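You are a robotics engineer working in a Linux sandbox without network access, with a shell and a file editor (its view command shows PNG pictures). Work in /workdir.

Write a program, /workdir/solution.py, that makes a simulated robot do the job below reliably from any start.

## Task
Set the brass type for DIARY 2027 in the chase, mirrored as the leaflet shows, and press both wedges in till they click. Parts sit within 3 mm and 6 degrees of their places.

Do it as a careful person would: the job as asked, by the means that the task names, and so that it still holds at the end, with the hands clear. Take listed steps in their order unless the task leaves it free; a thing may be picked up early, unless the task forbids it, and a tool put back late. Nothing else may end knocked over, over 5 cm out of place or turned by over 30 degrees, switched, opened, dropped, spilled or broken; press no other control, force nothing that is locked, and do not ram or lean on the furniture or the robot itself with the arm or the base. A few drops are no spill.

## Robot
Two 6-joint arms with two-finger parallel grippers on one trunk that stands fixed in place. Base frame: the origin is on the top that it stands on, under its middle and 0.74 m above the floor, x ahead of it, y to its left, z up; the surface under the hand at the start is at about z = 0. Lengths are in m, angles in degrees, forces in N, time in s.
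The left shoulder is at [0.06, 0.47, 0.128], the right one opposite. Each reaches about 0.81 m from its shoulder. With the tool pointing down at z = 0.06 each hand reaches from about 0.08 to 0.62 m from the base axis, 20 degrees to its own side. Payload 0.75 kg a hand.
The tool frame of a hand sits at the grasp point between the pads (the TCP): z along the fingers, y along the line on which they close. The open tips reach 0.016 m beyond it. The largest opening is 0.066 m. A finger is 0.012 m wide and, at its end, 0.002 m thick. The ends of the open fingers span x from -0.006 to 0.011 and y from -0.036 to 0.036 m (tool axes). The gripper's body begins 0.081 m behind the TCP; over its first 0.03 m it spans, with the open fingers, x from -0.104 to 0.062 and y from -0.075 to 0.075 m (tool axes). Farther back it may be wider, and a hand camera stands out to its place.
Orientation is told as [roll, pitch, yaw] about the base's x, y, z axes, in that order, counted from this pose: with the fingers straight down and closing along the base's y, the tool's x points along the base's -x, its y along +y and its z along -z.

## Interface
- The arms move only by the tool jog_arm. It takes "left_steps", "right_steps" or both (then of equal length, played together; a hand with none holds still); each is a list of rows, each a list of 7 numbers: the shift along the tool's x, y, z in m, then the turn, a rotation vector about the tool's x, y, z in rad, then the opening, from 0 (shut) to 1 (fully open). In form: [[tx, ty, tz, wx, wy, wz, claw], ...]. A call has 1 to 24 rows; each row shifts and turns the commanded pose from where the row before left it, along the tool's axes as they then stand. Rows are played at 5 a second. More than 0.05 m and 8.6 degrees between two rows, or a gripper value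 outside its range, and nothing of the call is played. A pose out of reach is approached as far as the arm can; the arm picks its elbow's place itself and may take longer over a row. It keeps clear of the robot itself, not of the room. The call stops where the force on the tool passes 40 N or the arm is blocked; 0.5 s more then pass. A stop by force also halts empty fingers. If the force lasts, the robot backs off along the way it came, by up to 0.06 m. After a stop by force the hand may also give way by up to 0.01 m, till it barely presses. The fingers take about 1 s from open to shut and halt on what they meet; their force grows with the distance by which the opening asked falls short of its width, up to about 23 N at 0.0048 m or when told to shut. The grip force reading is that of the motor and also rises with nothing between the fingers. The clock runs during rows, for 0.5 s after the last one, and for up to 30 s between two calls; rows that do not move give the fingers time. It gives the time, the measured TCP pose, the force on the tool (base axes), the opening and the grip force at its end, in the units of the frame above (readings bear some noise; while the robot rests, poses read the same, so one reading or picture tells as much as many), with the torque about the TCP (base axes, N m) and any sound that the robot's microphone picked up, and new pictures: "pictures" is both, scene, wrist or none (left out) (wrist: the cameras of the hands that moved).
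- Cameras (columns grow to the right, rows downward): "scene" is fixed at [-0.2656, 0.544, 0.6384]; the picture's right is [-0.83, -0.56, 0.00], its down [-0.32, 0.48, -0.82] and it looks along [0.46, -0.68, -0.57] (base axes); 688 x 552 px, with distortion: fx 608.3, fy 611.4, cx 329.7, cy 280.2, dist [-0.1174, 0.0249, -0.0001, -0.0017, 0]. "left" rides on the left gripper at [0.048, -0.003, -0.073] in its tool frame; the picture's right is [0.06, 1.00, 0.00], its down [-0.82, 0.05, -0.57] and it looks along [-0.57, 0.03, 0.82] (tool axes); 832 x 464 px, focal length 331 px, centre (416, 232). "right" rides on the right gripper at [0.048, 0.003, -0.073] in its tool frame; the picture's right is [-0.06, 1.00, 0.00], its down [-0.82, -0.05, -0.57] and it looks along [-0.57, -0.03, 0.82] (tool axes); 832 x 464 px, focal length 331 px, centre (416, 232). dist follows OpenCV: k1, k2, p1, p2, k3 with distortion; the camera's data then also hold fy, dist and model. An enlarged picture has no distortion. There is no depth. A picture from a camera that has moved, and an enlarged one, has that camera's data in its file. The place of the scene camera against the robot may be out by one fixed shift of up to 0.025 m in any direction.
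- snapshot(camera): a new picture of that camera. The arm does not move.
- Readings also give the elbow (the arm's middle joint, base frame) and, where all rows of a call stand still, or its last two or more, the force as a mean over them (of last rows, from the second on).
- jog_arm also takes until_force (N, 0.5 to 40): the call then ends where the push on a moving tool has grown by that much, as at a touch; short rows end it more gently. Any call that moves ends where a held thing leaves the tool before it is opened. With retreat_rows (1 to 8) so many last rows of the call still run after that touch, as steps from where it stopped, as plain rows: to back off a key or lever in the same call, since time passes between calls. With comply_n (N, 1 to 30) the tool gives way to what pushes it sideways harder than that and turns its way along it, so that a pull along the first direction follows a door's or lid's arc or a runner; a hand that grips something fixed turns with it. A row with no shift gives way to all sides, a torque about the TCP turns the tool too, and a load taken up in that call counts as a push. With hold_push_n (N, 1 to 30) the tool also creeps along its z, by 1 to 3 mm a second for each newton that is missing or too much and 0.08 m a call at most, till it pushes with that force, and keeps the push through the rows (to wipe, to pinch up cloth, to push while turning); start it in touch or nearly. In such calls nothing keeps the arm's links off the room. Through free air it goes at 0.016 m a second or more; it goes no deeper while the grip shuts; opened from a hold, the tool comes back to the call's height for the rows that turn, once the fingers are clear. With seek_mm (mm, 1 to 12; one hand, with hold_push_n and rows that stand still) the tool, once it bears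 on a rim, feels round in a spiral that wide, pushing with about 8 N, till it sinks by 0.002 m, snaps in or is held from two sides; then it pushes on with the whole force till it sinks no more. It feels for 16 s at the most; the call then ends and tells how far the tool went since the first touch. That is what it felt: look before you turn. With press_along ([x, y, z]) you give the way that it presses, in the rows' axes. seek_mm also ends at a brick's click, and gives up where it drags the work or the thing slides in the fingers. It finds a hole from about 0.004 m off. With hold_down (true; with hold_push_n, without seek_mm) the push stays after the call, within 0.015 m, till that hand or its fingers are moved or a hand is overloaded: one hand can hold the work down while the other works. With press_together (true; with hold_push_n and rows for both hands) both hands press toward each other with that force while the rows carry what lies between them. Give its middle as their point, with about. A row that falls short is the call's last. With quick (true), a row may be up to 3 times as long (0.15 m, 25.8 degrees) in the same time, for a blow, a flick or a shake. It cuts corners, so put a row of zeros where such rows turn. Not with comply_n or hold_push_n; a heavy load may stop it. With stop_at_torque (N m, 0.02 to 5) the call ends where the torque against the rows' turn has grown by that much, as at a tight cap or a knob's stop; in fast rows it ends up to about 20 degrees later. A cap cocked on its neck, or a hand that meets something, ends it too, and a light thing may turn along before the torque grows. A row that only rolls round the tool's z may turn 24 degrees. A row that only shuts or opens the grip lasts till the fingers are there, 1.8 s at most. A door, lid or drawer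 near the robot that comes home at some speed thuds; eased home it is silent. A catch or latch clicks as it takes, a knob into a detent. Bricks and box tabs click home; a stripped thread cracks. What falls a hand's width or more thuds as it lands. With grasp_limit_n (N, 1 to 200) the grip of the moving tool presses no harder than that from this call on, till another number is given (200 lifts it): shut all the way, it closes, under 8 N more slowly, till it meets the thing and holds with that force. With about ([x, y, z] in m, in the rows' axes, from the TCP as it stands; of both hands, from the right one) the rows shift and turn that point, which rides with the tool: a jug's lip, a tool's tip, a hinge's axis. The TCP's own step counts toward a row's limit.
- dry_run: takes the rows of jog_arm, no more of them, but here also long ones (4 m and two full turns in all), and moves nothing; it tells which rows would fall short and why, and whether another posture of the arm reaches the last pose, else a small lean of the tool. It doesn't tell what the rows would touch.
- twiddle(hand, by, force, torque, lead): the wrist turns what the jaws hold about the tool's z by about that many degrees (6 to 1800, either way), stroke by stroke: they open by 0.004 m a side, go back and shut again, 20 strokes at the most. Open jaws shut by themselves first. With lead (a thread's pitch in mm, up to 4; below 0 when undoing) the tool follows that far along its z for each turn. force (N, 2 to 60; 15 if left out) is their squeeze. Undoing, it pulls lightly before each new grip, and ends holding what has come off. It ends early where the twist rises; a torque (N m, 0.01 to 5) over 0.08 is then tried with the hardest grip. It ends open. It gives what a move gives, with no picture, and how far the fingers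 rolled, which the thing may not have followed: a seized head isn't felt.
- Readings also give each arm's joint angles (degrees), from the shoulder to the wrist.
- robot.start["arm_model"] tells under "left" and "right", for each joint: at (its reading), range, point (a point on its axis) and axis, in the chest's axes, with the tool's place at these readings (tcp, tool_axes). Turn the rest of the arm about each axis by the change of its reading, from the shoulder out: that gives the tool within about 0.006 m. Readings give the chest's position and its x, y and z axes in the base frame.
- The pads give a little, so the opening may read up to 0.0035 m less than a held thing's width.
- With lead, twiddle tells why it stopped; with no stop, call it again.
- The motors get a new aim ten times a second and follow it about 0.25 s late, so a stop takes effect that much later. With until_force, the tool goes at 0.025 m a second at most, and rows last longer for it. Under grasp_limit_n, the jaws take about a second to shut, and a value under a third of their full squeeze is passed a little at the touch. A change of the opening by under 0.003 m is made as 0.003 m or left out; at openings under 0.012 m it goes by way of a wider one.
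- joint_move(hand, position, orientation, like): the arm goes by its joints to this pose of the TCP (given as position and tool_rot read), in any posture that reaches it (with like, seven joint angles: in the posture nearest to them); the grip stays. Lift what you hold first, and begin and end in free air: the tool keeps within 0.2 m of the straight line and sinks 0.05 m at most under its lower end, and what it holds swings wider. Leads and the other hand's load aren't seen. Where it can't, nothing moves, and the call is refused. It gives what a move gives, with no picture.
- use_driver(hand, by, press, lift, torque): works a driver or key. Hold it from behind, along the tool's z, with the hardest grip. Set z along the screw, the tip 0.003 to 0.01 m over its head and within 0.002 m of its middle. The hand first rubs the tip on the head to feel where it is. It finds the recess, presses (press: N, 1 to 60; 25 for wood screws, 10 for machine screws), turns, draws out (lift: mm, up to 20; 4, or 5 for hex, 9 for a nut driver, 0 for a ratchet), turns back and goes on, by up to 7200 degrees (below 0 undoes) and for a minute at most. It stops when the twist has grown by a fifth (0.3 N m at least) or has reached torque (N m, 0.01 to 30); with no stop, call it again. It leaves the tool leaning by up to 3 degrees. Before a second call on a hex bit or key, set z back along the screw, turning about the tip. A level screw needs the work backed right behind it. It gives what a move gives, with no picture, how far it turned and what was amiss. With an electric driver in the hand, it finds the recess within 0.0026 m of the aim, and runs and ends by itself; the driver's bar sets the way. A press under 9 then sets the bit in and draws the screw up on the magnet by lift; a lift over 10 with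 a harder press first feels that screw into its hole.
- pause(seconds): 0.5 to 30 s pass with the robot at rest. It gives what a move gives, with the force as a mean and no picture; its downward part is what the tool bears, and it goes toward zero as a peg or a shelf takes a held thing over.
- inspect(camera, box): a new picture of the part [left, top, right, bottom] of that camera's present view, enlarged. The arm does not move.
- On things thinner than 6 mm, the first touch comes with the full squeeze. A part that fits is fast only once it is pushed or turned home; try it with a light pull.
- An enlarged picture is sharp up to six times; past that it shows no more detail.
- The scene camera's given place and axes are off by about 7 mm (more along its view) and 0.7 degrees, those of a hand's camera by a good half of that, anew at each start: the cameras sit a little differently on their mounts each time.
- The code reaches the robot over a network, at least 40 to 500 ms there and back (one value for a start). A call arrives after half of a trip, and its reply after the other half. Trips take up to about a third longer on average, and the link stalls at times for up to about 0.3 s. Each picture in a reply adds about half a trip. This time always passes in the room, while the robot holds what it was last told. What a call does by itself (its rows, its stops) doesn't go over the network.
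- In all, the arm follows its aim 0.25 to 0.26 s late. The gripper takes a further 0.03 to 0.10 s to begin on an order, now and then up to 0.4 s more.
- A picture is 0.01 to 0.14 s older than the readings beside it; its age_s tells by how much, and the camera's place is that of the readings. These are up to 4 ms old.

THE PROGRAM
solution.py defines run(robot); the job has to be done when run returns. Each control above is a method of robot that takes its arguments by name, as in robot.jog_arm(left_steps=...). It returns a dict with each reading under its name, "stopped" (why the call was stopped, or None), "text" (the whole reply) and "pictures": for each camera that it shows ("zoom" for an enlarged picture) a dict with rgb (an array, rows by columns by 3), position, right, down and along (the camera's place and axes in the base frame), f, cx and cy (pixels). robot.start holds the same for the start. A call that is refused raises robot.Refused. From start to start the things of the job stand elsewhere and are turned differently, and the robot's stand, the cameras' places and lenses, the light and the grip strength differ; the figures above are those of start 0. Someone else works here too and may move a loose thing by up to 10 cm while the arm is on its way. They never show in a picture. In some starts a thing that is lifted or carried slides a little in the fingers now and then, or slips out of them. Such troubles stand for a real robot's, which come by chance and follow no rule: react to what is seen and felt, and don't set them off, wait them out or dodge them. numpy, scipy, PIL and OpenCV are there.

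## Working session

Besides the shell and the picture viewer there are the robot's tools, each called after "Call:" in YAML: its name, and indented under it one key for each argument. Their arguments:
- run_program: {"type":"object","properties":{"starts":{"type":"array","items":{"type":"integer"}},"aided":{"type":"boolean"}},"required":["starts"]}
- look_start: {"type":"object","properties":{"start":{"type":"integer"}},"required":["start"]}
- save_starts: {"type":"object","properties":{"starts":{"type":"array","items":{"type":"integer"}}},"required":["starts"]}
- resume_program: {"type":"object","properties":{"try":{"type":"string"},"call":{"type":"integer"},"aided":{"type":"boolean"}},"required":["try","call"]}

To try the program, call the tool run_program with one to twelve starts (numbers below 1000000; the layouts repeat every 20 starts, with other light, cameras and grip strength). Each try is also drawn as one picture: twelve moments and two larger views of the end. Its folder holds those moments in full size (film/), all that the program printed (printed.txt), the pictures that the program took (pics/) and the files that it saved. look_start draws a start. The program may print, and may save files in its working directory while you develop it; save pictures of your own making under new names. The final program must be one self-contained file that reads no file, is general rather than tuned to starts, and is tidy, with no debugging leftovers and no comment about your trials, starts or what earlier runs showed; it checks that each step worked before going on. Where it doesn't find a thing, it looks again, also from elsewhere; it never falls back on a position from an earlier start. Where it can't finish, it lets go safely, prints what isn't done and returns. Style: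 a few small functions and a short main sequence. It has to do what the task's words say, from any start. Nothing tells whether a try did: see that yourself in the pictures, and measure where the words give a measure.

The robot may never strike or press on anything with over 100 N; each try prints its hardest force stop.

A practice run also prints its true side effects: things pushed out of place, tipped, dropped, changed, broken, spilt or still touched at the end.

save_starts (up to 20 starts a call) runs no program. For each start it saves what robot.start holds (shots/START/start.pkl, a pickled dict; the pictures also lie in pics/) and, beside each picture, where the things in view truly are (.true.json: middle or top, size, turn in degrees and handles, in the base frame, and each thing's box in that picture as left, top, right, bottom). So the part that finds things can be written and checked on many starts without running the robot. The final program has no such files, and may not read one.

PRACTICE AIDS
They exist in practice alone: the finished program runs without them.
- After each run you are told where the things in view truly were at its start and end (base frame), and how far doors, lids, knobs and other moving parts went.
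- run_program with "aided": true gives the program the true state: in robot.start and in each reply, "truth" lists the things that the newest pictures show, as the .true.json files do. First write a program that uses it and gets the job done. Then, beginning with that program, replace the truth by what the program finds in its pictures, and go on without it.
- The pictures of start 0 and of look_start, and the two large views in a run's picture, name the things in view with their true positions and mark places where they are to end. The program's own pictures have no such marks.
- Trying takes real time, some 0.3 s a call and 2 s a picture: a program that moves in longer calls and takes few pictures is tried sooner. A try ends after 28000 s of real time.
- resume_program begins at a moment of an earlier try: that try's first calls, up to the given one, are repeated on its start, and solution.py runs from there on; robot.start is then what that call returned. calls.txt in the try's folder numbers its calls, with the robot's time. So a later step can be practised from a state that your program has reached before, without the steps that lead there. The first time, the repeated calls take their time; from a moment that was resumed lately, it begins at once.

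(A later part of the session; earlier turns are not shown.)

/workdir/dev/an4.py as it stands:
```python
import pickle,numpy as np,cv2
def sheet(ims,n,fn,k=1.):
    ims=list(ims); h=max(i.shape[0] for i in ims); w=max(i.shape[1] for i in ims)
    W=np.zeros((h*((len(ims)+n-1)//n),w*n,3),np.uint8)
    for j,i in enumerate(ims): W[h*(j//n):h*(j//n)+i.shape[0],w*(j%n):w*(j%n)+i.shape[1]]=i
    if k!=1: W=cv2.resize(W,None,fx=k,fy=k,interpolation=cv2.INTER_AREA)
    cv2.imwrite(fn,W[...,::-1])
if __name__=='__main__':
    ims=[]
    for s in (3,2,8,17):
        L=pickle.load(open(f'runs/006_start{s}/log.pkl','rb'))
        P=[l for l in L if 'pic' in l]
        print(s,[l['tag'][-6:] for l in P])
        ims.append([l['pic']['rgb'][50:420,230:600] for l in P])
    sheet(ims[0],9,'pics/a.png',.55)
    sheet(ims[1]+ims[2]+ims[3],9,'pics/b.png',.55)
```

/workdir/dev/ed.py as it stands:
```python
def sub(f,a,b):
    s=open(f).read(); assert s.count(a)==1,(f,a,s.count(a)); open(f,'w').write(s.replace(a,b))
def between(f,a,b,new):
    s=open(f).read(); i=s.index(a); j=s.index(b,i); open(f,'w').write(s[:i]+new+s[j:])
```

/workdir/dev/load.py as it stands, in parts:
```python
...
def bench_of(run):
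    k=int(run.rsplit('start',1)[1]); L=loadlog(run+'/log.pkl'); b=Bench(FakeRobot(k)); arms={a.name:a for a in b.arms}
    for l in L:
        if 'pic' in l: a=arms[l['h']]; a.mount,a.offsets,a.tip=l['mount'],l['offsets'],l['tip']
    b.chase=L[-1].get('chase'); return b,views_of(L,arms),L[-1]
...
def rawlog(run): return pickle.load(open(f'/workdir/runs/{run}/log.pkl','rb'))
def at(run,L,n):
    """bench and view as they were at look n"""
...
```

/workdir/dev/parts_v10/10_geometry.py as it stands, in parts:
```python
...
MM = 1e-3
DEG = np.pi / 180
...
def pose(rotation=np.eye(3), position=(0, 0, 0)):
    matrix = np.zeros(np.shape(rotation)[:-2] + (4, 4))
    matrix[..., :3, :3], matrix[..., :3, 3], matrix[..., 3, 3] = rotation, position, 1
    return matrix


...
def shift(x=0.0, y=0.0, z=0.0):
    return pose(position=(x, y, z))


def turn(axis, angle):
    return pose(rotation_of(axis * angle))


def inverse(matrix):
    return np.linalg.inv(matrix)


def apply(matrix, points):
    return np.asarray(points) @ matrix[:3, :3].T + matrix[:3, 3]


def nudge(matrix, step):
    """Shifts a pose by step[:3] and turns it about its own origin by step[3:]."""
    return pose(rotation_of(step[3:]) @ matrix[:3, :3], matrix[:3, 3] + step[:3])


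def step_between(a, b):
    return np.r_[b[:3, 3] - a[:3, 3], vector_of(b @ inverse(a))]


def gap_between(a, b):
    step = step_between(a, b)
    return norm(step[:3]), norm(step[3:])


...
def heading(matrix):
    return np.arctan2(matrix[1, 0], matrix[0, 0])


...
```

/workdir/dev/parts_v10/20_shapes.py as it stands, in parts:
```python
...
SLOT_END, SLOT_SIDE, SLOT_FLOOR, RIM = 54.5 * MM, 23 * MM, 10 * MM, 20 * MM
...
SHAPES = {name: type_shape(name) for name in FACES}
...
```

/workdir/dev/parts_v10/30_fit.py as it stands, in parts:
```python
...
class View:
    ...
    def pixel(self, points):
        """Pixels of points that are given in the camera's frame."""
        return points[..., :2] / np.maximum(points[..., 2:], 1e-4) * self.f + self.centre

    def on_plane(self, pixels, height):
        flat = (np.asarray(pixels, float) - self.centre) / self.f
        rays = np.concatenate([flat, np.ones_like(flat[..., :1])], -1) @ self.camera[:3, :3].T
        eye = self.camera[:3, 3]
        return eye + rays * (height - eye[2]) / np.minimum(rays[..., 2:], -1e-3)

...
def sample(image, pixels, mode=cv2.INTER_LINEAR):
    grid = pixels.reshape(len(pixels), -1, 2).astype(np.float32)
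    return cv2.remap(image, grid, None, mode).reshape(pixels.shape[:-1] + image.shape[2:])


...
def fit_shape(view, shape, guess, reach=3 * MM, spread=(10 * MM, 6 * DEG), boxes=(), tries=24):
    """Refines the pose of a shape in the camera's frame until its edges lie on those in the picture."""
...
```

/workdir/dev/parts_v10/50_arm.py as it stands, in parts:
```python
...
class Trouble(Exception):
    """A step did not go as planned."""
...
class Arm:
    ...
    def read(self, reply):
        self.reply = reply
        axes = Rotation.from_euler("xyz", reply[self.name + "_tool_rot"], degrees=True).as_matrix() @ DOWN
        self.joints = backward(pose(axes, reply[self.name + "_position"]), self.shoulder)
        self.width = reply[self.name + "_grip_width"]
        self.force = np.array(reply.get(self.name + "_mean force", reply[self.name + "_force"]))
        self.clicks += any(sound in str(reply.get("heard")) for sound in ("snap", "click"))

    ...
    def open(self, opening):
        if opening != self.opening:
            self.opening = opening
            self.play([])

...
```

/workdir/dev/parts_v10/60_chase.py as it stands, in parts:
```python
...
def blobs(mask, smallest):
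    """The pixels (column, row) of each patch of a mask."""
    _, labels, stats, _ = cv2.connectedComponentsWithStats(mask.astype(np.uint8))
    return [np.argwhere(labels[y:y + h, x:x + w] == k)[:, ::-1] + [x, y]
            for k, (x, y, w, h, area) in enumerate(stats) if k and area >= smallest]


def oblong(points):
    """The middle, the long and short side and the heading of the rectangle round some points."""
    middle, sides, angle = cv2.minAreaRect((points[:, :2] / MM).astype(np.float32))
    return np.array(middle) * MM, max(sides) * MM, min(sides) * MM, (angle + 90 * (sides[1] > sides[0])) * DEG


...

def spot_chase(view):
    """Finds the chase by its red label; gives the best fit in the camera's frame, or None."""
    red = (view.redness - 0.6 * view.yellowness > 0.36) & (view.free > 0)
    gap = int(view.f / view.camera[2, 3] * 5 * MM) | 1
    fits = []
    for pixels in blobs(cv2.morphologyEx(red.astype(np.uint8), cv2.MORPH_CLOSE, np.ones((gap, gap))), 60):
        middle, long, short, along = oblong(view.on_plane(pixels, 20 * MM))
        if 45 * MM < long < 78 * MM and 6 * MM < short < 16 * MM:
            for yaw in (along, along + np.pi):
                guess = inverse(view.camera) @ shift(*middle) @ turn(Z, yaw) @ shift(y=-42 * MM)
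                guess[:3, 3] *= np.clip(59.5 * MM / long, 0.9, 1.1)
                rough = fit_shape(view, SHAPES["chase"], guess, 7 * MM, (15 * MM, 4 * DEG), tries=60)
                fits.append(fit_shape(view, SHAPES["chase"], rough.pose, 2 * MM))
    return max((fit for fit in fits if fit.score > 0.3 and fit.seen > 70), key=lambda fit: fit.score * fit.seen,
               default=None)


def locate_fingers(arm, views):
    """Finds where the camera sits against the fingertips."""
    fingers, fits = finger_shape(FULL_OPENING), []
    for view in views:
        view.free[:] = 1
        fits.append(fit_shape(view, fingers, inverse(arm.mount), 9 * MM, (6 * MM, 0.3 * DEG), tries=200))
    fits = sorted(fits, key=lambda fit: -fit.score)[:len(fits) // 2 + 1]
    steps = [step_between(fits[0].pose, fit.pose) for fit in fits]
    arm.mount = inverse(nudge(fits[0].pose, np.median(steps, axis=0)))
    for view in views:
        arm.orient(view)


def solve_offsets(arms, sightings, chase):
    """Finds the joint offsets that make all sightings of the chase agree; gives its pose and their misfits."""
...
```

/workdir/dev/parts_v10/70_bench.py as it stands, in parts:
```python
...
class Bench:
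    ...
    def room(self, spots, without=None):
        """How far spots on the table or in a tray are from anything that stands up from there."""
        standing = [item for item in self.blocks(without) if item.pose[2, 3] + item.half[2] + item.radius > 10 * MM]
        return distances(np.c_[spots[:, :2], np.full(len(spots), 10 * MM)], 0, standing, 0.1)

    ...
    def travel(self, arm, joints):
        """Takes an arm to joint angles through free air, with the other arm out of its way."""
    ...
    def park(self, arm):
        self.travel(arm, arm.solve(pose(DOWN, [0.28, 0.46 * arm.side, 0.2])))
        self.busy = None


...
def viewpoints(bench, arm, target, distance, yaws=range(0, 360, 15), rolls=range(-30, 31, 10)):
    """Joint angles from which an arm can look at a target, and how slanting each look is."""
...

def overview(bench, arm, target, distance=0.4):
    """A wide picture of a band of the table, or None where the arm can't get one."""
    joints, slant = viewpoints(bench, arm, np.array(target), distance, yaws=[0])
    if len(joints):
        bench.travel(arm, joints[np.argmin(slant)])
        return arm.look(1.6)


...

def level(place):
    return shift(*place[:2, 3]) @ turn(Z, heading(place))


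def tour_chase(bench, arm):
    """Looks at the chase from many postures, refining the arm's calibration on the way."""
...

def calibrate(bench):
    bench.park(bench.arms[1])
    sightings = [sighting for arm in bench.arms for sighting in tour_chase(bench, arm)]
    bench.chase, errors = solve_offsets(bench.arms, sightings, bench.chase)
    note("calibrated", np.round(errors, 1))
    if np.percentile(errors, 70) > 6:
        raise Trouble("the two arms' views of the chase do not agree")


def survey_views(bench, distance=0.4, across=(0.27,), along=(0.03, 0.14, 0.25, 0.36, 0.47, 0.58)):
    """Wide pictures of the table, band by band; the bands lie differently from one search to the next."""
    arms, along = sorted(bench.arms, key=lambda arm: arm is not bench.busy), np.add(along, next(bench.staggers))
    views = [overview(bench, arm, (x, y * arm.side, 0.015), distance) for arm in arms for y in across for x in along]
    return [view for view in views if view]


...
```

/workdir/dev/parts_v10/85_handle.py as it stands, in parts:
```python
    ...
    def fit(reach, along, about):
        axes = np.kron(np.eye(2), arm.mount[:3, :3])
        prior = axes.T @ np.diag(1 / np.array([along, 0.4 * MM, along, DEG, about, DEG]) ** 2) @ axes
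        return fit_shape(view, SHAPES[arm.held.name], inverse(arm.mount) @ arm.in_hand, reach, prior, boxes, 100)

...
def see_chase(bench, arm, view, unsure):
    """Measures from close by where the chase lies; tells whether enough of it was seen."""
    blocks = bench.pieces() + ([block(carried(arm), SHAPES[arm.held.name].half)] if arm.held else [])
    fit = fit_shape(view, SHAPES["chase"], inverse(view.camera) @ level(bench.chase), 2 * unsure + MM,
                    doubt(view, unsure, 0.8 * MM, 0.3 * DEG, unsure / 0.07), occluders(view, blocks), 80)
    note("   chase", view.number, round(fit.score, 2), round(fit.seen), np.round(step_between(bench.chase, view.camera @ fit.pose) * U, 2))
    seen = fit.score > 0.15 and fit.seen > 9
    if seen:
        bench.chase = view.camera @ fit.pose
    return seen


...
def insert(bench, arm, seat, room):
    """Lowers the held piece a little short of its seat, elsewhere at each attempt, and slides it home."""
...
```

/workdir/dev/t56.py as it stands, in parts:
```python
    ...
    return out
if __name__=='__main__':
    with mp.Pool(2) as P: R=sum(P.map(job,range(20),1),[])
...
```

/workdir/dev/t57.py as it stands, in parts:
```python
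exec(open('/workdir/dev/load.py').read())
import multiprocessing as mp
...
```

View /workdir/pics/a.png

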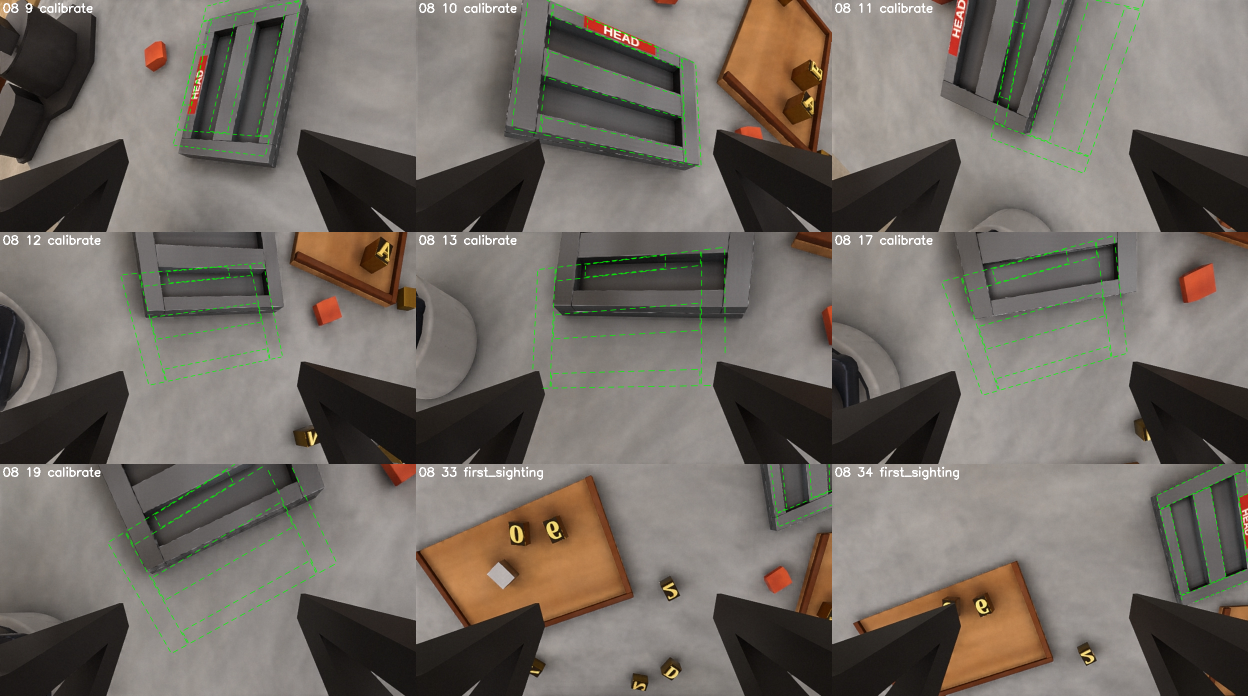

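```bash
cd /workdir && cat > /tmp/e1.py <<'EOF'
exec(open('/workdir/dev/ed.py').read())
f='/workdir/parts/60_chase.py'
between(f,'def spot_chase(view):','def locate_fingers','''def label_match(view, red, frame):
    """The likeliest place, along a frame's heading, of a strip of red as large as the label with little red beside it."""
    grid = apply(frame, np.dstack(np.mgrid[-30:31, -30:31, :1][..., 0]) * 2 * MM)[..., :2]
    plan = sample(red, np.clip(view.pixel(apply(inverse(view.camera), np.insert(grid, 2, RIM, axis=2))), -9, 9999))
    likeness = 1.5 * cv2.blur(plan, (5, 31)) - cv2.blur(plan, (9, 35))
    return likeness.max(), shift(*grid.reshape(-1, 2)[likeness.argmax()]) @ turn(Z, heading(frame))


def spot_chase(view):
    """Finds the chase by its red label; gives the best fit in the camera's frame, or None."""
    gap = int(view.f / view.camera[2, 3] * 5 * MM) | 1
    red = np.float32(view.redness - 0.6 * view.yellowness > 0.36) * view.free
    red, fits = cv2.morphologyEx(red, cv2.MORPH_CLOSE, np.ones((gap, gap))), []
    for pixels in blobs(red, 60):
        middle, long, _, _ = oblong(view.on_plane(pixels, RIM))
        if 45 * MM < long < 130 * MM:
            matches = [label_match(view, red, shift(*middle) @ turn(Z, yaw * DEG)) for yaw in range(0, 180, 3)]
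            likeness, label = max(matches, key=lambda match: match[0])
            for yaw in (0, np.pi) if likeness > 0.6 else ():
                guess = inverse(view.camera) @ label @ turn(Z, yaw) @ shift(y=-42 * MM)
                rough = fit_shape(view, SHAPES["chase"], guess, 7 * MM, (15 * MM, 4 * DEG), tries=60)
                fits.append(fit_shape(view, SHAPES["chase"], rough.pose, 2 * MM))
    return max((fit for fit in fits if fit.score > 0.3 and fit.seen > 70), key=lambda fit: fit.score * fit.seen,
               default=None)


''')
EOF
python /tmp/e1.py && cat > dev/t58.py <<'EOF'
# compare old and new spot_chase on logged tour views
import os
os.environ['OMP_NUM_THREADS']='1'; os.environ['OPENBLAS_NUM_THREADS']='1'
exec(open('/workdir/dev/load.py').read())
cv2.setNumThreads(1)
new_spot=spot_chase
s=open('/workdir/dev/parts_v10/60_chase.py').read(); exec(s[s.index('def spot_chase'):s.index('def locate_fingers')]); old_spot=spot_chase
def job(run):
    L=rawlog(run); out=[]
    for n,l in enumerate(L):
        if l['tag']!='tour' or n>48: continue
        b,a,v=at(run,L,n)
        t=time.time(); o=old_spot(v); t1=time.time(); w=new_spot(v); t2=time.time()
        d=gap_between(o.pose,w.pose) if o and w else (np.nan,np.nan)
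        out.append((run,n,o.score if o else 0,w.score if w else 0,0,d[0]*1e3,d[1]/DEG,t1-t,t2-t1))
    return out
if __name__=='__main__':
    from multiprocessing import Pool
    runs=[os.path.basename(r) for p in sys.argv[1:] for r in sorted(glob.glob(f'/workdir/runs/{p}*')) if os.path.exists(r+'/log.pkl')]
    with Pool(os.cpu_count()) as p: R=[x for o in p.map(job,runs) for x in o]
    A=np.array([r[2:] for r in R]); print(len(A),'old found',(A[:,0]>0).sum(),'new found',(A[:,1]>0).sum(),'times',A[:,-2:].mean(0))
    for r in R:
        if (r[2]>0 and (r[3]==0 or r[5]>1.5 or r[6]>1)) or r[3]==0 or r[2]==0: print(r[:2],np.round(r[2:7],2))
EOF
time python dev/t58.py 029 028 027 026
```

```text
631 old found 597 new found 611 times [0.06505433 0.08744228]
('029_start108', 0) [ 0.  0.  0. nan nan]
('029_start108', 11) [ 0.  0.  0. nan nan]
('029_start108', 12) [ 0.  0.  0. nan nan]
('029_start108', 13) [ 0.  0.  0. nan nan]
('029_start108', 15) [0.   0.52 0.    nan  nan]
('029_start108', 16) [0.   0.44 0.    nan  nan]
('029_start108', 17) [ 0.  0.  0. nan nan]
('029_start108', 18) [0.   0.46 0.    nan  nan]
('029_start108', 19) [ 0.  0.  0. nan nan]
('029_start108', 20) [ 0.  0.  0. nan nan]
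('029_start108', 21) [ 0.  0.  0. nan nan]
('029_start108', 22) [0.   0.42 0.    nan  nan]
('029_start108', 32) [0.   0.46 0.    nan  nan]
('029_start108', 33) [ 0.  0.  0. nan nan]
('029_start108', 34) [0.5 0.  0.  nan nan]
('029_start108', 35) [0.   0.47 0.    nan  nan]
('029_start108', 36) [0.   0.43 0.    nan  nan]
('029_start108', 37) [0.   0.49 0.    nan  nan]
('029_start108', 39) [0.   0.42 0.    nan  nan]
('029_start108', 40) [0.   0.45 0.    nan  nan]
('029_start108', 44) [0.   0.46 0.    nan  nan]
('029_start108', 45) [0.   0.44 0.    nan  nan]
('029_start108', 46) [0.   0.42 0.    nan  nan]
('029_start108', 47) [0.   0.46 0.    nan  nan]
('029_start108', 48) [0.   0.45 0.    nan  nan]
('029_start113', 0) [ 0.  0.  0. nan nan]
('029_start116', 8) [0.41 0.33 0.   4.8  3.06]
('029_start130', 1) [0.34 0.31 0.   5.42 2.77]
('028_start100', 0) [ 0.  0.  0. nan nan]
('028_start104', 0) [ 0.  0.  0. nan nan]
('028_start106', 8) [0.45 0.36 0.   6.3  1.85]
('028_start108', 0) [ 0.  0.  0. nan nan]
('028_start110', 1) [ 0.  0.  0. nan nan]
('028_start110', 2) [ 0.  0.  0. nan nan]
('028_start110', 3) [ 0.  0.  0. nan nan]
('027_start76', 8) [0.46 0.36 0.   5.44 2.71]
('027_start84', 0) [ 0.  0.  0. nan nan]
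('027_start88', 0) [ 0.  0.  0. nan nan]
('027_start93', 0) [ 0.  0.  0. nan nan]
('026_start46', 8) [0.43 0.34 0.   5.57 2.78]
('026_start70', 0) [0.54 0.54 0.   1.12 1.18]
('026_start70', 1) [0.49 0.31 0.   8.63 3.78]
real	1m5.780s
user	1m54.582s
sys	0m1.364s
```

```bash
cd /workdir && cat > /tmp/e1.py <<'EOF'
exec(open('/workdir/dev/ed.py').read())
f='/workdir/parts/60_chase.py'
between(f,'def label_match(','def locate_fingers','''def label_match(view, red, frame):
    """How well, and where, a strip of red along a frame's x axis resembles the label, with little red beside it."""
    grid = apply(frame, np.dstack(np.mgrid[-30:31, -30:31, :1][..., 0]) * 2 * MM)
    plan = sample(red, np.clip(view.pixel(apply(inverse(view.camera), grid + RIM * Z)), -9, 9999))
    likeness = 1.5 * cv2.blur(plan, (5, 31)) - cv2.blur(plan, (9, 35))
    return likeness.max(), pose(frame[:3, :3], grid.reshape(-1, 3)[likeness.argmax()])


def spot_labels(view):
    """Poses that the chase's label may have; a red wedge may lie in the same patch."""
    gap = int(view.f / view.camera[2, 3] * 5 * MM) | 1
    red = np.float32(view.redness - 0.6 * view.yellowness > 0.36) * view.free
    red = cv2.morphologyEx(red, cv2.MORPH_CLOSE, np.ones((gap, gap)))
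    for pixels in blobs(red, 60):
        middle, long, _, _ = oblong(view.on_plane(pixels, RIM))
        if 45 * MM < long < 130 * MM:
            matches = [label_match(view, red, shift(*middle) @ turn(Z, yaw * DEG)) for yaw in range(0, 180, 3)]
            likeness, label = max(matches, key=lambda match: match[0])
            if likeness > 0.6:
                yield from (label, label @ turn(Z, np.pi))


def spot_chase(view):
    """Finds the chase by its red label; gives the best fit in the camera's frame, or None."""
    fits = []
    for label, scale in itertools.product(spot_labels(view), (0.94, 1, 1.06)):
        guess = inverse(view.camera) @ label @ shift(y=-42 * MM)
        guess[:3, 3] += (scale - 1) * apply(inverse(view.camera), label[:3, 3] + RIM * Z)
        rough = fit_shape(view, SHAPES["chase"], guess, 7 * MM, (15 * MM, 4 * DEG), tries=60)
        fits.append(fit_shape(view, SHAPES["chase"], rough.pose, 2 * MM))
    return max((fit for fit in fits if fit.score > 0.3 and fit.seen > 70), key=lambda fit: fit.score * fit.seen,
               default=None)


''')
EOF
python /tmp/e1.py; time python dev/t58.py 029 028 027 026 025 024 | grep -v start108
```

```text
745 old found 709 new found 724 times [0.06599358 0.21875393]
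('029_start113', 0) [ 0.  0.  0. nan nan]
('029_start116', 8) [0.41 0.33 0.   4.8  3.06]
('029_start130', 1) [0.34 0.57 0.   8.79 3.98]
('028_start100', 0) [ 0.  0.  0. nan nan]
('028_start104', 0) [ 0.  0.  0. nan nan]
('028_start110', 1) [0.  0.4 0.  nan nan]
('028_start110', 2) [ 0.  0.  0. nan nan]
('028_start110', 3) [ 0.  0.  0. nan nan]
('027_start84', 0) [ 0.  0.  0. nan nan]
('027_start88', 0) [ 0.  0.  0. nan nan]
('027_start93', 0) [ 0.  0.  0. nan nan]
('025_start73', 0) [ 0.  0.  0. nan nan]
('024_start73', 0) [ 0.  0.  0. nan nan]
real	2m12.126s
user	3m50.702s
sys	0m1.430s
```

```bash
cd /workdir && cat > dev/t59.py <<'EOF'
# spot_chase on later wide views: recall and false moves; scores of see_chase
import os
os.environ['OMP_NUM_THREADS']='1'; os.environ['OPENBLAS_NUM_THREADS']='1'
exec(open('/workdir/dev/load.py').read())
cv2.setNumThreads(1)
def job(run):
    L=rawlog(run); out=[]
    for n,l in enumerate(L):
        if l['tag'] in('tour','end') or l['chase'] is None or l['pic']['f']>620: continue
        b,a,v=at(run,L,n)
        t=time.time(); w=spot_chase(v); t=time.time()-t
        d=gap_between(L[n+1].get('chase',b.chase),level(v.camera@w.pose)) if w else (np.nan,np.nan)
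        out.append((run,n,l['tag'],len(l['placed']),w.score if w else 0,w.seen if w else 0,d[0]*1e3,d[1]/DEG,t))
    return out
if __name__=='__main__':
    from multiprocessing import Pool
    runs=[os.path.basename(r) for p in sys.argv[1:] for r in sorted(glob.glob(f'/workdir/runs/{p}*')) if os.path.exists(r+'/log.pkl') and '029_start108' not in r]
    with Pool(os.cpu_count()) as p: R=[x for o in p.map(job,runs) for x in o]
    for tag in sorted({r[2] for r in R}):
        A=np.array([r[3:] for r in R if r[2]==tag]); f=A[:,1]>0
        print(tag,len(A),'found',f.sum(),'time',A[:,-1].mean().round(2), 'found by placed',[int(f[A[:,0]==k].sum()) for k in range(13)], np.round(np.percentile(A[f,3:5],[50,90,100],axis=0).T,1).tolist() if f.any() else '')
    for r in R:
        if r[6]>6 or r[7]>3: print(r[:4],np.round(r[4:8],2))
EOF
time python dev/t59.py 029 028; cat runs/02[6-9]*/notes.txt | grep '^   chase' | awk '{print $3,$4}' | python -c "
import sys,numpy as np
A=np.loadtxt(sys.stdin)
for lo,hi in ((0,10),(10,20),(20,40),(40,70),(70,120),(120,999)):
    m=(A[:,1]>=lo)&(A[:,1]<hi); print(lo,hi,m.sum(),np.percentile(A[m,0],[0,0.5,2,10,50]).round(2) if m.any() else '')"
```

```text
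confirm 268 found 128 time 0.09 found by placed [8, 17, 23, 23, 19, 0, 0, 7, 13, 1, 14, 3, 0] [[0.3, 0.6, 15.7], [0.2, 0.3, 0.6]]
find 360 found 20 time 0.02 found by placed [7, 1, 0, 3, 1, 0, 2, 2, 0, 0, 2, 2, 0] [[0.9, 4.9, 323.8], [0.2, 0.6, 1.6]]
odd_spot 9 found 5 time 0.11 found by placed [0, 0, 0, 0, 0, 0, 1, 0, 0, 0, 3, 1, 0] [[0.4, 0.5, 0.6], [0.1, 0.2, 0.2]]
overview 21 found 21 time 0.2 found by placed [1, 0, 0, 0, 6, 2, 3, 3, 2, 1, 2, 1, 0] [[0.2, 0.4, 1.0], [0.1, 0.1, 0.2]]
poise 94 found 57 time 0.11 found by placed [0, 0, 0, 0, 0, 0, 0, 0, 0, 0, 0, 40, 17] [[0.5, 0.9, 1.0], [0.2, 0.3, 0.4]]
sight 275 found 78 time 0.06 found by placed [5, 11, 9, 9, 1, 1, 2, 10, 6, 0, 14, 10, 0] [[0.3, 9.0, 95.0], [0.2, 0.3, 179.1]]
survey 588 found 64 time 0.07 found by placed [38, 0, 0, 0, 18, 0, 4, 0, 2, 0, 0, 2, 0] [[1.1, 10.0, 549.3], [0.1, 0.5, 165.7]]
('029_start113', 42, 'sight', 1) [ 0.33 86.76  7.79  0.07]
('029_start115', 32, 'sight', 0) [  0.46 108.99  15.78   0.14]
('029_start116', 78, 'sight', 5) [  0.33  74.17  95.05 179.1 ]
('029_start117', 17, 'survey', 0) [  0.32 170.06 370.48   7.09]
('029_start118', 121, 'sight', 8) [  0.32 107.29  16.64   0.13]
('029_start119', 17, 'survey', 0) [  0.3  179.47 358.86   0.53]
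('029_start119', 45, 'confirm', 1) [  0.35 111.96  14.96   0.3 ]
('029_start122', 45, 'sight', 0) [ 0.42 91.26  8.    0.17]
('029_start122', 132, 'survey', 6) [  0.31 192.14 535.58   8.96]
('029_start122', 137, 'sight', 6) [ 0.33 94.26  6.98  0.2 ]
('029_start122', 185, 'sight', 10) [  0.34 126.54  15.82   0.22]
('029_start130', 15, 'survey', 0) [  0.54 137.71   9.08   0.13]
('029_start130', 16, 'survey', 0) [  0.52 103.6    7.92   0.08]
('028_start100', 18, 'survey', 0) [  0.32 137.07 401.52 121.68]
('028_start101', 42, 'sight', 1) [  0.42 104.29  14.88   0.24]
('028_start102', 24, 'survey', 0) [  0.31  70.96 549.26 165.74]
('028_start103', 32, 'sight', 0) [  0.39 103.46  16.94   0.1 ]
('028_start105', 16, 'survey', 0) [  0.35 133.07  21.74   0.31]
('028_start107', 128, 'find', 10) [  0.32  95.29 323.85   1.62]
('028_start109', 129, 'sight', 10) [  0.39 145.74  11.18   0.21]
('028_start110', 18, 'survey', 0) [  0.56 161.36  10.2    0.12]
('028_start110', 19, 'survey', 0) [  0.62 103.6    9.67   0.17]
('028_start110', 45, 'sight', 1) [  0.39 106.32  16.92   0.07]
('028_start110', 49, 'confirm', 1) [  0.37 111.93  15.67   0.17]
('028_start110', 86, 'find', 6) [ 0.56 85.69  6.24  0.64]
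0 10 8 [0. 0. 0. 0. 0.]
10 20 81 [0.16 0.16 0.18 0.25 0.43]
20 40 472 [0.18 0.2  0.25 0.32 0.44]
40 70 1195 [0.23 0.26 0.29 0.34 0.44]
70 120 1000 [0.25 0.28 0.33 0.38 0.48]
120 999 235 [0.09 0.34 0.36 0.43 0.51]
real	1m30.942s
user	2m37.399s
sys	0m2.311s
```

```bash
cd /workdir && cat > dev/t60.py <<'EOF'
# false locks of see_chase when the chase has been moved
import os
os.environ['OMP_NUM_THREADS']='1'; os.environ['OPENBLAS_NUM_THREADS']='1'
exec(open('/workdir/dev/load.py').read())
cv2.setNumThreads(1)
got=[]
def note(*a): got.append(a)
def job(run):
    L=rawlog(run); out=[]; rng=np.random.default_rng(len(L))
    for n,l in enumerate(L):
        if l['tag']!='sight' or l['pic']['f']>620: continue
        b,a,v=at(run,L,n); true=L[n+1]['chase']; a.in_hand=L[n+1]['in_hand']
        for k in range(4):
            r=rng.uniform(.015,.1); ph=rng.uniform(0,7)
            b.chase=nudge(true,np.array([r*np.cos(ph),r*np.sin(ph),0,0,0,rng.uniform(-12,12)*DEG]))
            got.clear()
            try: ok=see_chase(b,a,v,3*MM)
            except Trouble: ok=False
            g=[x for x in got if 'chase' in x[0]][0]
            out.append((g[2],g[3],gap_between(true,b.chase)[0]*1e3,ok,len(l['placed'])))
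    return out
if __name__=='__main__':
    from multiprocessing import Pool
    runs=[os.path.basename(r) for p in sys.argv[1:] for r in sorted(glob.glob(f'/workdir/runs/{p}*')) if os.path.exists(r+'/log.pkl') and '029_start108' not in r]
    with Pool(os.cpu_count()) as p: A=np.array([x for o in p.map(job,runs) for x in o])
    A=A[A[:,2]>3]
    for lo,hi in ((0,10),(10,20),(20,40),(40,70),(70,120),(120,999)):
        m=(A[:,1]>=lo)&(A[:,1]<hi); print(lo,hi,m.sum(),int(A[m,3].sum()),np.percentile(A[m,0],[50,75,90,98,100]).round(2) if m.any() else '')
EOF
time python dev/t60.py 029 028
```

```text
0 10 27 0 [0.   0.   0.   0.01 0.02]
10 20 44 16 [0.12 0.17 0.24 0.27 0.33]
20 40 181 35 [0.08 0.13 0.2  0.34 0.4 ]
40 70 455 44 [0.06 0.1  0.15 0.27 0.59]
70 120 388 49 [0.06 0.1  0.16 0.33 0.53]
120 999 5 0 [0.02 0.03 0.04 0.04 0.04]
real	0m12.733s
user	0m23.884s
sys	0m0.553s
```

```bash
cd /workdir && cat > dev/t61.py <<'EOF'
import os
os.environ['OMP_NUM_THREADS']='1'; os.environ['OPENBLAS_NUM_THREADS']='1'
exec(open('/workdir/dev/load.py').read())
cv2.setNumThreads(1)
def job(run):
    L=rawlog(run); out=[]
    for n,l in enumerate(L):
        if l['tag'] not in('tour','overview','survey'): continue
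        if l['tag']=='tour' and 'overview' not in l['chain']: continue
        b,a,v=at(run,L,n); w=spot_chase(v)
        if w:
            T=v.camera@w.pose; d=gap_between(L[n+1].get('chase',b.chase) if L[n+1].get('chase') is not None else T,level(T))[0]
            out.append((l['tag'] if d<.03 or l['tag']=='tour' else 'false',w.score,w.seen,np.degrees(np.arccos(T[2,2])),T[2,3]*1e3,len(l['placed'])))
    return out
if __name__=='__main__':
    from multiprocessing import Pool
    runs=[os.path.basename(r) for p in sys.argv[1:] for r in sorted(glob.glob(f'/workdir/runs/{p}*')) if os.path.exists(r+'/log.pkl') and '029_start108' not in r]
    with Pool(os.cpu_count()) as p: R=[x for o in p.map(job,runs) for x in o]
    for tag in sorted({r[0] for r in R}):
        A=np.array([r[1:] for r in R if r[0]==tag]); print(tag,len(A)); print(np.percentile(A,[0,5,50,95,100],axis=0).T.round(2))
EOF
time python dev/t61.py 029 028 027 026
```

```text
false 8
[[  0.3    0.3    0.31   0.33   0.33]
 [ 70.96  80.23 163.28 192.14 192.14]
 [  2.16   2.86   5.41   7.89   8.08]
 [-32.53 -30.6  -19.89  15.39  26.42]
 [  0.     0.     0.     7.3    8.  ]]
overview 77
[[  0.32   0.39   0.49   0.61   0.72]
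 [169.12 171.05 185.44 192.14 192.14]
 [  0.14   0.22   0.6    1.41   2.76]
 [ -0.72  -0.47  -0.06   0.51   2.1 ]
 [  0.     0.     5.    10.    11.  ]]
survey 103
[[  0.35   0.4    0.52   0.65   0.67]
 [ 70.11  73.55 146.63 192.14 192.14]
 [  0.03   0.14   0.65   3.65   7.01]
 [ -4.46  -1.75   0.04   3.73  20.35]
 [  0.     0.     0.     8.    11.  ]]
tour 82
[[  0.44   0.46   0.56   0.65   0.69]
 [ 81.67 124.68 192.14 192.14 192.14]
 [  0.19   0.79   2.2    6.02   6.7 ]
 [-16.01 -10.47  -1.54  12.13  22.39]
 [  0.     0.     0.     0.     0.  ]]
real	1m20.245s
user	2m24.233s
sys	0m1.755s
```

```bash
cd /workdir && cat > /tmp/e1.py <<'EOF'
exec(open('/workdir/dev/ed.py').read())
sub('/workdir/parts/60_chase.py','fit.score > 0.3 and fit.seen > 70), key=lambda fit: fit.score * fit.seen,','fit.score > 0.36 and fit.seen > 70), key=lambda fit: fit.score * fit.seen,')
sub('/workdir/parts/85_handle.py','seen = fit.score > 0.15 and fit.seen > 9','seen = fit.score > min(0.14 + 0.001 * fit.seen, 0.24) and fit.seen > 9')
f='/workdir/parts/70_bench.py'
between(f,'def overview(','def level(','''def overview(bench, arm, target, distance=0.4, yaws=(0,)):
    """A wide picture of a band of the table, or None where the arm can't get one."""
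    joints, slant = viewpoints(bench, arm, np.array(target), distance, yaws)
    if len(joints):
        bench.travel(arm, joints[np.argmin(slant + 0.1 * norm(joints - arm.joints, axis=1) * (len(yaws) > 1))])
        return arm.look(1.6)


def first_sighting(bench, arm):
    """Looks for the chase where it was last seen, and then band by band."""
    looks = [] if bench.chase is None else [(bench.chase[:3, 3], 0.3, range(-90, 91, 30))]
    looks += [((x, y * arm.side, 0.02), 0.35) for y in (0.06, 0.3) for x in (0.24, 0.15, 0.33, 0.42, 0.06, 0.51)]
    for look in looks:
        view = overview(bench, arm, *look)
        fit = view and spot_chase(view)
        if fit:
            return view, fit
    raise Trouble(f"the {arm.name} hand's camera does not find the chase")


''')
between(f,'def calibrate(','def survey_views','''def calibrate(bench):
    """Calibrates both arms on the chase; a last look by the first arm shows whether it has lain still meanwhile."""
    bench.park(bench.arms[1])
    sightings = [sighting for arm in bench.arms for sighting in tour_chase(bench, arm)]
    sightings.append(first_sighting(bench, bench.arms[0]))
    bench.chase, errors = solve_offsets(bench.arms, sightings, bench.chase)
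    note("calibrated", np.round(errors, 1))
    if np.percentile(errors, 70) > 6 or errors[-1] > 10:
        raise Trouble("the two arms' views of the chase do not agree")


''')
EOF
python /tmp/e1.py; grep -h calibrated runs/02[6-9]*/notes.txt | head -50
```

```text
calibrated [0.4 1.  1.2 1.3 0.9 0.9 0.6 0.7 0.7 0.7 0.6 0.4 0.8 1.1]
calibrated [1.  1.6 1.2 1.1 1.3 2.2 1.7 0.6 1.5 1.  0.9 0.5 0.8 1.5]
calibrated [1.7 1.1 1.6 2.4 1.7 1.4 3.2 1.9 1.6 1.5 0.9 0.8 3.1 1. ]
calibrated [0.7 1.1 1.2 1.6 0.9 2.  1.  0.8 1.1 0.9 0.5 0.6 1.  1.7]
calibrated [0.6 0.2 0.6 0.7 0.3 0.8 0.8 1.2 1.7 1.7 1.1 1.3 1.8 1.5]
calibrated [0.9 0.9 0.9 0.9 0.9 0.8 0.4 0.2 1.  1.  1.5 0.8 0.9 0.8]
calibrated [0.7 1.1 0.8 1.2 1.2 1.3 0.8 0.7 0.5 0.6 0.9 0.6 1.3 0.8]
calibrated [1.  0.9 0.8 0.7 1.2 1.5 0.6 0.9 0.8 0.6 1.4 0.7 0.6 0.9]
calibrated [0.5 0.7 0.6 0.6 0.8 0.6 0.5 0.6 1.3 1.  0.9 0.6 0.6 0.6]
calibrated [0.6 1.1 0.5 1.2 0.9 0.6 1.2 0.4 0.8 0.5 0.6 0.6 0.7 0.6]
calibrated [0.5 1.9 1.2 1.1 0.4 0.6 0.9 0.6 0.9 1.3 1.4 1.7 1.1 1.3]
calibrated [0.6 1.5 0.7 1.1 1.5 1.5 1.1 0.4 0.9 0.8 0.8 1.  1.1 1.2]
calibrated [1.1 1.  1.4 1.3 1.2 2.1 1.  0.8 0.8 0.5 0.9 0.8 1.3 0.6]
calibrated [1.1 1.9 1.1 1.6 1.5 1.6 1.1 0.4 0.9 0.7 0.5 0.4 1.3 1. ]
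calibrated [0.6 0.9 0.7 1.  0.7 0.9 0.9 1.2 1.6 1.1 0.8 1.  0.5 1.6]
calibrated [0.7 0.9 0.5 1.  0.6 1.1 0.9 0.7 0.7 1.1 0.8 0.4 0.4 0.5]
calibrated [0.6 0.7 0.6 0.6 0.5 1.  0.5 0.7 1.4 1.5 1.5 1.3 2.2 0.7]
calibrated [1.2 0.6 0.8 1.  0.7 1.2 1.2 1.  0.6 0.9 0.7 1.  1.3 1.1]
calibrated [1.  1.9 1.9 1.6 1.7 1.2 1.6 0.9 0.9 0.9 0.6 0.5 0.9 0.9]
calibrated [1.1 2.5 1.1 1.5 1.6 2.3 1.2 1.  0.6 0.4 1.2 0.6 1.  0.6]
calibrated [0.6 1.5 1.2 0.8 0.8 2.8 1.4 0.6 1.4 1.3 1.7 1.7 0.7 1.7]
calibrated [0.7 1.3 0.6 0.9 1.7 1.8 1.4 0.6 0.8 0.6 1.  0.9 0.9 1.1]
calibrated [0.9 1.3 1.7 1.2 1.3 2.3 1.1 0.6 0.5 0.5 0.6 0.4 0.8 0.5]
calibrated [1.1 0.9 0.7 1.1 1.1 1.7 1.9 0.7 0.8 1.8 1.  0.7 0.9 1. ]
calibrated [0.3 0.9 1.2 1.3 0.9 0.7 1.1 0.7 1.2 0.9 0.3 0.8 1.  0.8]
calibrated [0.3 1.  1.  0.4 0.8 0.4 0.6 0.6 0.8 1.1 0.8 0.7 1.  0.6]
calibrated [0.8 1.1 0.4 0.9 1.1 0.8 0.7 0.5 1.5 1.7 1.4 1.4 1.6 1.1]
calibrated [0.8 1.5 1.3 1.9 1.2 1.2 1.5 0.6 1.  0.8 1.  0.6 0.5 0.5]
calibrated [1.8 2.6 1.6 1.  2.8 1.7 5.7 1.1 1.9 1.7 1.5 1.  3.6 1.5]
calibrated [0.7 1.2 1.2 1.3 0.8 1.4 0.7 1.3 1.  0.9 2.9 0.7 1.  0.7]
calibrated [0.6 0.4 0.8 0.4 0.6 0.9 0.7 0.8 1.5 1.6 1.6 1.4 1.7 0.8]
calibrated [0.6 1.1 1.3 1.1 1.8 0.9 1.9 0.9 0.9 0.8 1.4 0.7 2.2 1.1]
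calibrated [0.6 0.5 0.5 0.7 0.8 0.7 1.  0.9 1.4 1.4 0.7 0.7 0.9 1.3]
calibrated [0.6 0.9 0.6 0.5 0.6 0.8 0.8 0.5 0.7 0.8 1.4 1.1 1.5 0.6]
calibrated [0.7 1.9 0.7 1.6 0.9 1.6 0.7 0.8 0.6 0.8 0.7 0.6 1.4 0.9]
calibrated [0.9 1.4 1.2 1.9 1.2 2.4 0.9 0.7 0.8 0.9 0.9 0.8 0.7 0.4]
calibrated [0.8 0.6 0.7 0.8 0.3 0.5 0.7 0.7 1.  1.3 0.5 0.7 1.1 0.8]
calibrated [0.8 1.2 0.6 0.9 0.4 1.6 1.9 0.6 0.8 0.6 0.8 0.8 0.6 0.5]
calibrated [1.  1.7 0.9 0.9 0.8 1.3 0.5 0.7 1.4 1.6 1.6 2.  1.3 1.1]
calibrated [0.6 1.2 1.6 1.3 1.1 1.  0.9 1.1 2.  1.5 0.7 1.1 1.8 0.8]
calibrated [1.2 1.5 1.7 1.  2.3 4.  1.8 1.6 1.6 1.3 1.  1.1 2.8 1.6]
```

```bash
cd /workdir && cat > /tmp/e1.py <<'EOF'
exec(open('/workdir/dev/ed.py').read())
f='/workdir/parts/70_bench.py'
sub(f,'joints[np.argmin(slant + 0.1 * norm(joints - arm.joints, axis=1) * (len(yaws) > 1))]','joints[np.argmin(slant)]')
EOF
python /tmp/e1.py; cat > dev/p_moved.py <<'EOF'
_set_piece=set_piece; _done=set(); _rng=np.random.default_rng()
def set_piece(bench,name,line):
    if name in ("D","A","0","quad") and name not in _done:
        _done.add(name)
        for _ in range(50):
            r,ph=_rng.uniform(.02,.1),_rng.uniform(0,7)
            new=nudge(bench.chase,np.array([r*np.cos(ph),r*np.sin(ph),0,0,0,_rng.uniform(-12,12)*DEG]))
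            pts=apply(new,[(x,y,0) for x in np.linspace(-.07,.07,8) for y in np.linspace(-.048,.048,6)])
            old,bench.chase=bench.chase,shift(5,5)
            ok=bench.room(pts).min()>.015; bench.chase=old
            if ok:
                note("PROBE chase believed moved",name,np.round(step_between(old,new)*U,1)); bench.chase=new; break
    return _set_piece(bench,name,line)
EOF
python dev/build.py dev/logging.inc dev/p_moved.py
```

```text
2083 lines
```

Call:
run_program:
  starts: [108,110,113,116]

```text
start 108: the program ran to its end; ended at 1423 s after 698 calls; force stops 0; side effects: none; picture: runs/030_start108/film.png
truly, at the start (base frame, m): type chase middle [0.168, 0.085, 0.01], turned 26.0 degrees; type letter d middle [0.44, 0.005, 0.012], turned -128.0 degrees; type letter i middle [0.427, 0.204, 0.006], turned 13.0 degrees; type letter a middle [0.351, 0.225, 0.02], turned -9.0 degrees; type letter r middle [0.338, 0.488, 0.012], turned 67.0 degrees; type letter y middle [0.565, 0.289, 0.012], turned 120.0 degrees; type figure two middle [0.463, -0.046, 0.012], turned -15.0 degrees; type figure nought middle [0.228, -0.184, 0.02], turned -98.0 degrees; type figure two middle [0.308, 0.0, 0.012], turned -63.0 degrees; type figure seven middle [0.425, -0.213, 0.012], turned 138.0 degrees; blank quad middle [0.275, -0.218, 0.018], turned -54.0 degrees; locking wedge middle [0.156, 0.224, 0.007], turned -40.0 degrees; locking wedge middle [0.305, 0.145, 0.007], turned -145.0 degrees; type figure six middle [0.226, -0.139, 0.02], turned -74.0 degrees; figure galley middle [0.281, -0.19, 0.007], turned -74.0 degrees; type letter e middle [0.353, 0.283, 0.02], turned -89.0 degrees
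truly, at the end (base frame, m): type chase middle [0.168, 0.085, 0.01], turned 26.0 degrees; type letter d middle [0.197, 0.125, 0.022], turned 26.0 degrees; type letter i middle [0.183, 0.118, 0.022], turned -154.0 degrees; type letter a middle [0.169, 0.111, 0.022], turned 26.0 degrees; type letter r middle [0.15, 0.102, 0.022], turned 26.0 degrees; type letter y middle [0.131, 0.093, 0.022], turned 26.0 degrees; type figure two middle [0.187, 0.069, 0.022], turned 26.0 degrees; type figure nought middle [0.203, 0.077, 0.022], turned 26.0 degrees; type figure two middle [0.219, 0.084, 0.022], turned 26.0 degrees; type figure seven middle [0.171, 0.061, 0.022], turned 26.0 degrees; blank quad middle [0.153, 0.052, 0.02], turned -154.0 degrees; locking wedge middle [0.135, 0.044, 0.023], turned 26.0 degrees; locking wedge middle [0.115, 0.085, 0.023], turned 27.0 degrees; type letter p middle [0.287, 0.391, 0.02], turned -87.0 degrees; letter galley middle [0.325, 0.31, 0.007], turned -90.0 degrees; type letter e middle [0.353, 0.283, 0.02], turned -89.0 degrees
Trouble: the chase is not where it was
Trouble: the chase is not where it was
Trouble: the chase is not where it was
Trouble: the chase is not where it was
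placed 12 clicks [1, 1]

start 110: the program ran to its end; ended at 1354 s after 679 calls; force stops 0; side effects: none; picture: runs/030_start110/film.png
truly, at the start (base frame, m): type chase middle [0.21, -0.035, 0.01], turned -90.0 degrees; type letter d middle [0.036, 0.12, 0.012], turned 40.0 degrees; type letter i middle [0.397, 0.099, 0.012], turned -44.0 degrees; type letter a middle [0.242, 0.163, 0.02], turned 13.0 degrees; type letter r middle [0.418, 0.21, 0.012], turned 13.0 degrees; type letter y middle [0.088, 0.066, 0.012], turned -120.0 degrees; type figure two middle [0.271, -0.214, 0.02], turned -100.0 degrees; type figure nought middle [0.313, -0.13, 0.012], turned 115.0 degrees; type figure two middle [0.051, -0.197, 0.012], turned 128.0 degrees; type figure seven middle [0.072, -0.075, 0.012], turned 9.0 degrees; blank quad middle [0.317, -0.459, 0.01], turned 49.0 degrees; locking wedge middle [0.357, -0.014, 0.007], turned -63.0 degrees; locking wedge middle [0.082, -0.021, 0.007], turned -94.0 degrees; type figure six middle [0.244, -0.261, 0.02], turned -76.0 degrees; figure galley middle [0.297, -0.313, 0.007], turned -76.0 degrees; leaflet middle [0.546, -0.079, 0.133], turned -94.0 degrees
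truly, at the end (base frame, m): type chase middle [0.21, -0.037, 0.01], turned -90.0 degrees; type letter d middle [0.233, -0.081, 0.022], turned -90.0 degrees; type letter i middle [0.233, -0.065, 0.022], turned -90.0 degrees; type letter a middle [0.234, -0.049, 0.022], turned -90.0 degrees; type letter r middle [0.233, -0.028, 0.022], turned -90.0 degrees; type letter y middle [0.234, -0.007, 0.022], turned -90.0 degrees; type figure two middle [0.19, -0.142, 0.009], turned 85.0 degrees; type figure nought middle [0.299, -0.139, 0.012], turned 87.0 degrees; type figure two middle [0.051, -0.197, 0.012], turned 128.0 degrees; type figure seven middle [0.072, -0.075, 0.012], turned 9.0 degrees; blank quad middle [0.317, -0.459, 0.01], turned 49.0 degrees; locking wedge middle [0.357, -0.014, 0.007], turned -63.0 degrees; locking wedge middle [0.082, -0.021, 0.007], turned -94.0 degrees; figure galley middle [0.297, -0.313, 0.007], turned -76.0 degrees; type figure six middle [0.244, -0.261, 0.02], turned -76.0 degrees; letter galley middle [0.269, 0.224, 0.007], turned -88.0 degrees
Trouble: the chase is not where it was
Trouble: the chase is not where it was
Trouble: the Y does not lie as it did
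Trouble: the chase is not where it was
Trouble: the line does not close up
Trouble: the chase is not where it was
Trouble: the chase is not where it was
Trouble: the chase is not where it was
Trouble: the chase is not where it was
Trouble: the chase is not where it was
Not done: set the 0, set the 2, set the 7, set the quad, set the upper wedge, press the upper wedge, set the lower wedge, press the lower wedge
placed 6 clicks [0, 0]

start 113: the program ran to its end; ended at 1403 s after 660 calls; force stops 0; side effects: none; picture: runs/030_start113/film.png
truly, at the start (base frame, m): type chase middle [0.184, -0.01, 0.01], turned 158.0 degrees; type letter d middle [0.094, 0.142, 0.012], turned 162.0 degrees; type letter i middle [0.183, 0.09, 0.012], turned 174.0 degrees; type letter a middle [0.372, -0.068, 0.012], turned 67.0 degrees; type letter r middle [0.435, 0.177, 0.012], turned -14.0 degrees; type letter y middle [0.29, 0.113, 0.02], turned -118.0 degrees; type figure two middle [0.313, -0.266, 0.02], turned 42.0 degrees; type figure nought middle [0.287, -0.376, 0.02], turned -145.0 degrees; type figure two middle [0.333, 0.009, 0.012], turned -92.0 degrees; type figure seven middle [0.477, -0.243, 0.012], turned 160.0 degrees; blank quad middle [0.194, -0.116, 0.01], turned -112.0 degrees; locking wedge middle [0.146, 0.178, 0.007], turned 22.0 degrees; locking wedge middle [0.065, -0.113, 0.007], turned 67.0 degrees; type letter e middle [0.353, 0.183, 0.02], turned -89.0 degrees; figure galley middle [0.325, -0.28, 0.007], turned -90.0 degrees; type figure six middle [0.287, -0.216, 0.02], turned -90.0 degrees
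truly, at the end (base frame, m): type chase middle [0.184, -0.01, 0.01], turned 158.0 degrees; type letter d middle [0.135, -0.015, 0.022], turned 158.0 degrees; type letter i middle [0.15, -0.021, 0.022], turned 158.0 degrees; type letter a middle [0.165, -0.027, 0.022], turned 158.0 degrees; type letter r middle [0.184, -0.035, 0.022], turned 158.0 degrees; type letter y middle [0.203, -0.043, 0.022], turned 158.0 degrees; type figure two middle [0.151, 0.028, 0.022], turned 158.0 degrees; type figure nought middle [0.167, 0.022, 0.022], turned 158.0 degrees; type figure two middle [0.183, 0.015, 0.022], turned 158.0 degrees; type figure seven middle [0.2, 0.008, 0.022], turned 158.0 degrees; blank quad middle [0.219, 0.0, 0.02], turned -22.0 degrees; locking wedge middle [0.237, -0.007, 0.023], turned 158.0 degrees; locking wedge middle [0.22, -0.049, 0.023], turned -22.0 degrees; type letter p middle [0.287, 0.291, 0.02], turned -87.0 degrees; figure galley middle [0.325, -0.28, 0.007], turned -90.0 degrees; type figure six middle [0.287, -0.216, 0.02], turned -90.0 degrees
Trouble: the left arm did not get there: stopped in row 21 (left hand): the held thing left the tool; the commanded pose is now the measured one
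Trouble: the chase is not where it was
placed 12 clicks [0, 2]

start 116: the program ran to its end; ended at 1570 s after 717 calls; force stops 0; side effects: none; picture: runs/030_start116/film.png
truly, at the start (base frame, m): type chase middle [0.21, 0.115, 0.01], turned -162.0 degrees; type letter d middle [0.336, 0.173, 0.012], turned 83.0 degrees; type letter i middle [0.512, 0.354, 0.012], turned 3.0 degrees; type letter a middle [0.322, 0.433, 0.02], turned 102.0 degrees; type letter r middle [0.425, 0.147, 0.012], turned -168.0 degrees; type letter y middle [0.337, 0.052, 0.012], turned -163.0 degrees; type figure two middle [0.218, -0.237, 0.012], turned -49.0 degrees; type figure nought middle [0.38, 0.092, 0.012], turned 179.0 degrees; type figure two middle [0.24, -0.068, 0.012], turned 37.0 degrees; type figure seven middle [0.573, -0.223, 0.012], turned -129.0 degrees; blank quad middle [0.406, -0.027, 0.018], turned -99.0 degrees; locking wedge middle [0.501, 0.157, 0.007], turned -169.0 degrees; locking wedge middle [0.414, 0.031, 0.007], turned -76.0 degrees; type figure six middle [0.337, -0.066, 0.02], turned -90.0 degrees; figure galley middle [0.375, -0.13, 0.007], turned -90.0 degrees; type letter e middle [0.399, 0.359, 0.02], turned -96.0 degrees
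truly, at the end (base frame, m): type chase middle [0.21, 0.115, 0.01], turned -162.0 degrees; type letter d middle [0.175, 0.079, 0.022], turned -162.0 degrees; type letter i middle [0.19, 0.085, 0.022], turned -162.0 degrees; type letter a middle [0.205, 0.09, 0.022], turned -162.0 degrees; type letter r middle [0.226, 0.096, 0.022], turned -162.0 degrees; type letter y middle [0.245, 0.103, 0.022], turned -162.0 degrees; type figure two middle [0.159, 0.123, 0.022], turned -162.0 degrees; type figure nought middle [0.176, 0.128, 0.022], turned 18.0 degrees; type figure two middle [0.193, 0.134, 0.022], turned -161.0 degrees; type figure seven middle [0.209, 0.139, 0.022], turned -161.0 degrees; blank quad middle [0.229, 0.146, 0.02], turned 19.0 degrees; locking wedge middle [0.262, 0.108, 0.023], turned 18.0 degrees; locking wedge middle [0.248, 0.152, 0.023], turned 18.0 degrees; type letter p middle [0.347, 0.475, 0.02], turned -94.0 degrees; letter galley middle [0.375, 0.39, 0.007], turned -97.0 degrees; type letter e middle [0.399, 0.359, 0.02], turned -96.0 degrees
Trouble: the chase is not where it was
Trouble: the A does not lie as it did
Trouble: the chase is not where it was
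Trouble: the left hand's camera does not find the chase
Trouble: the chase is not where it was
placed 12 clicks [2, 0]
```

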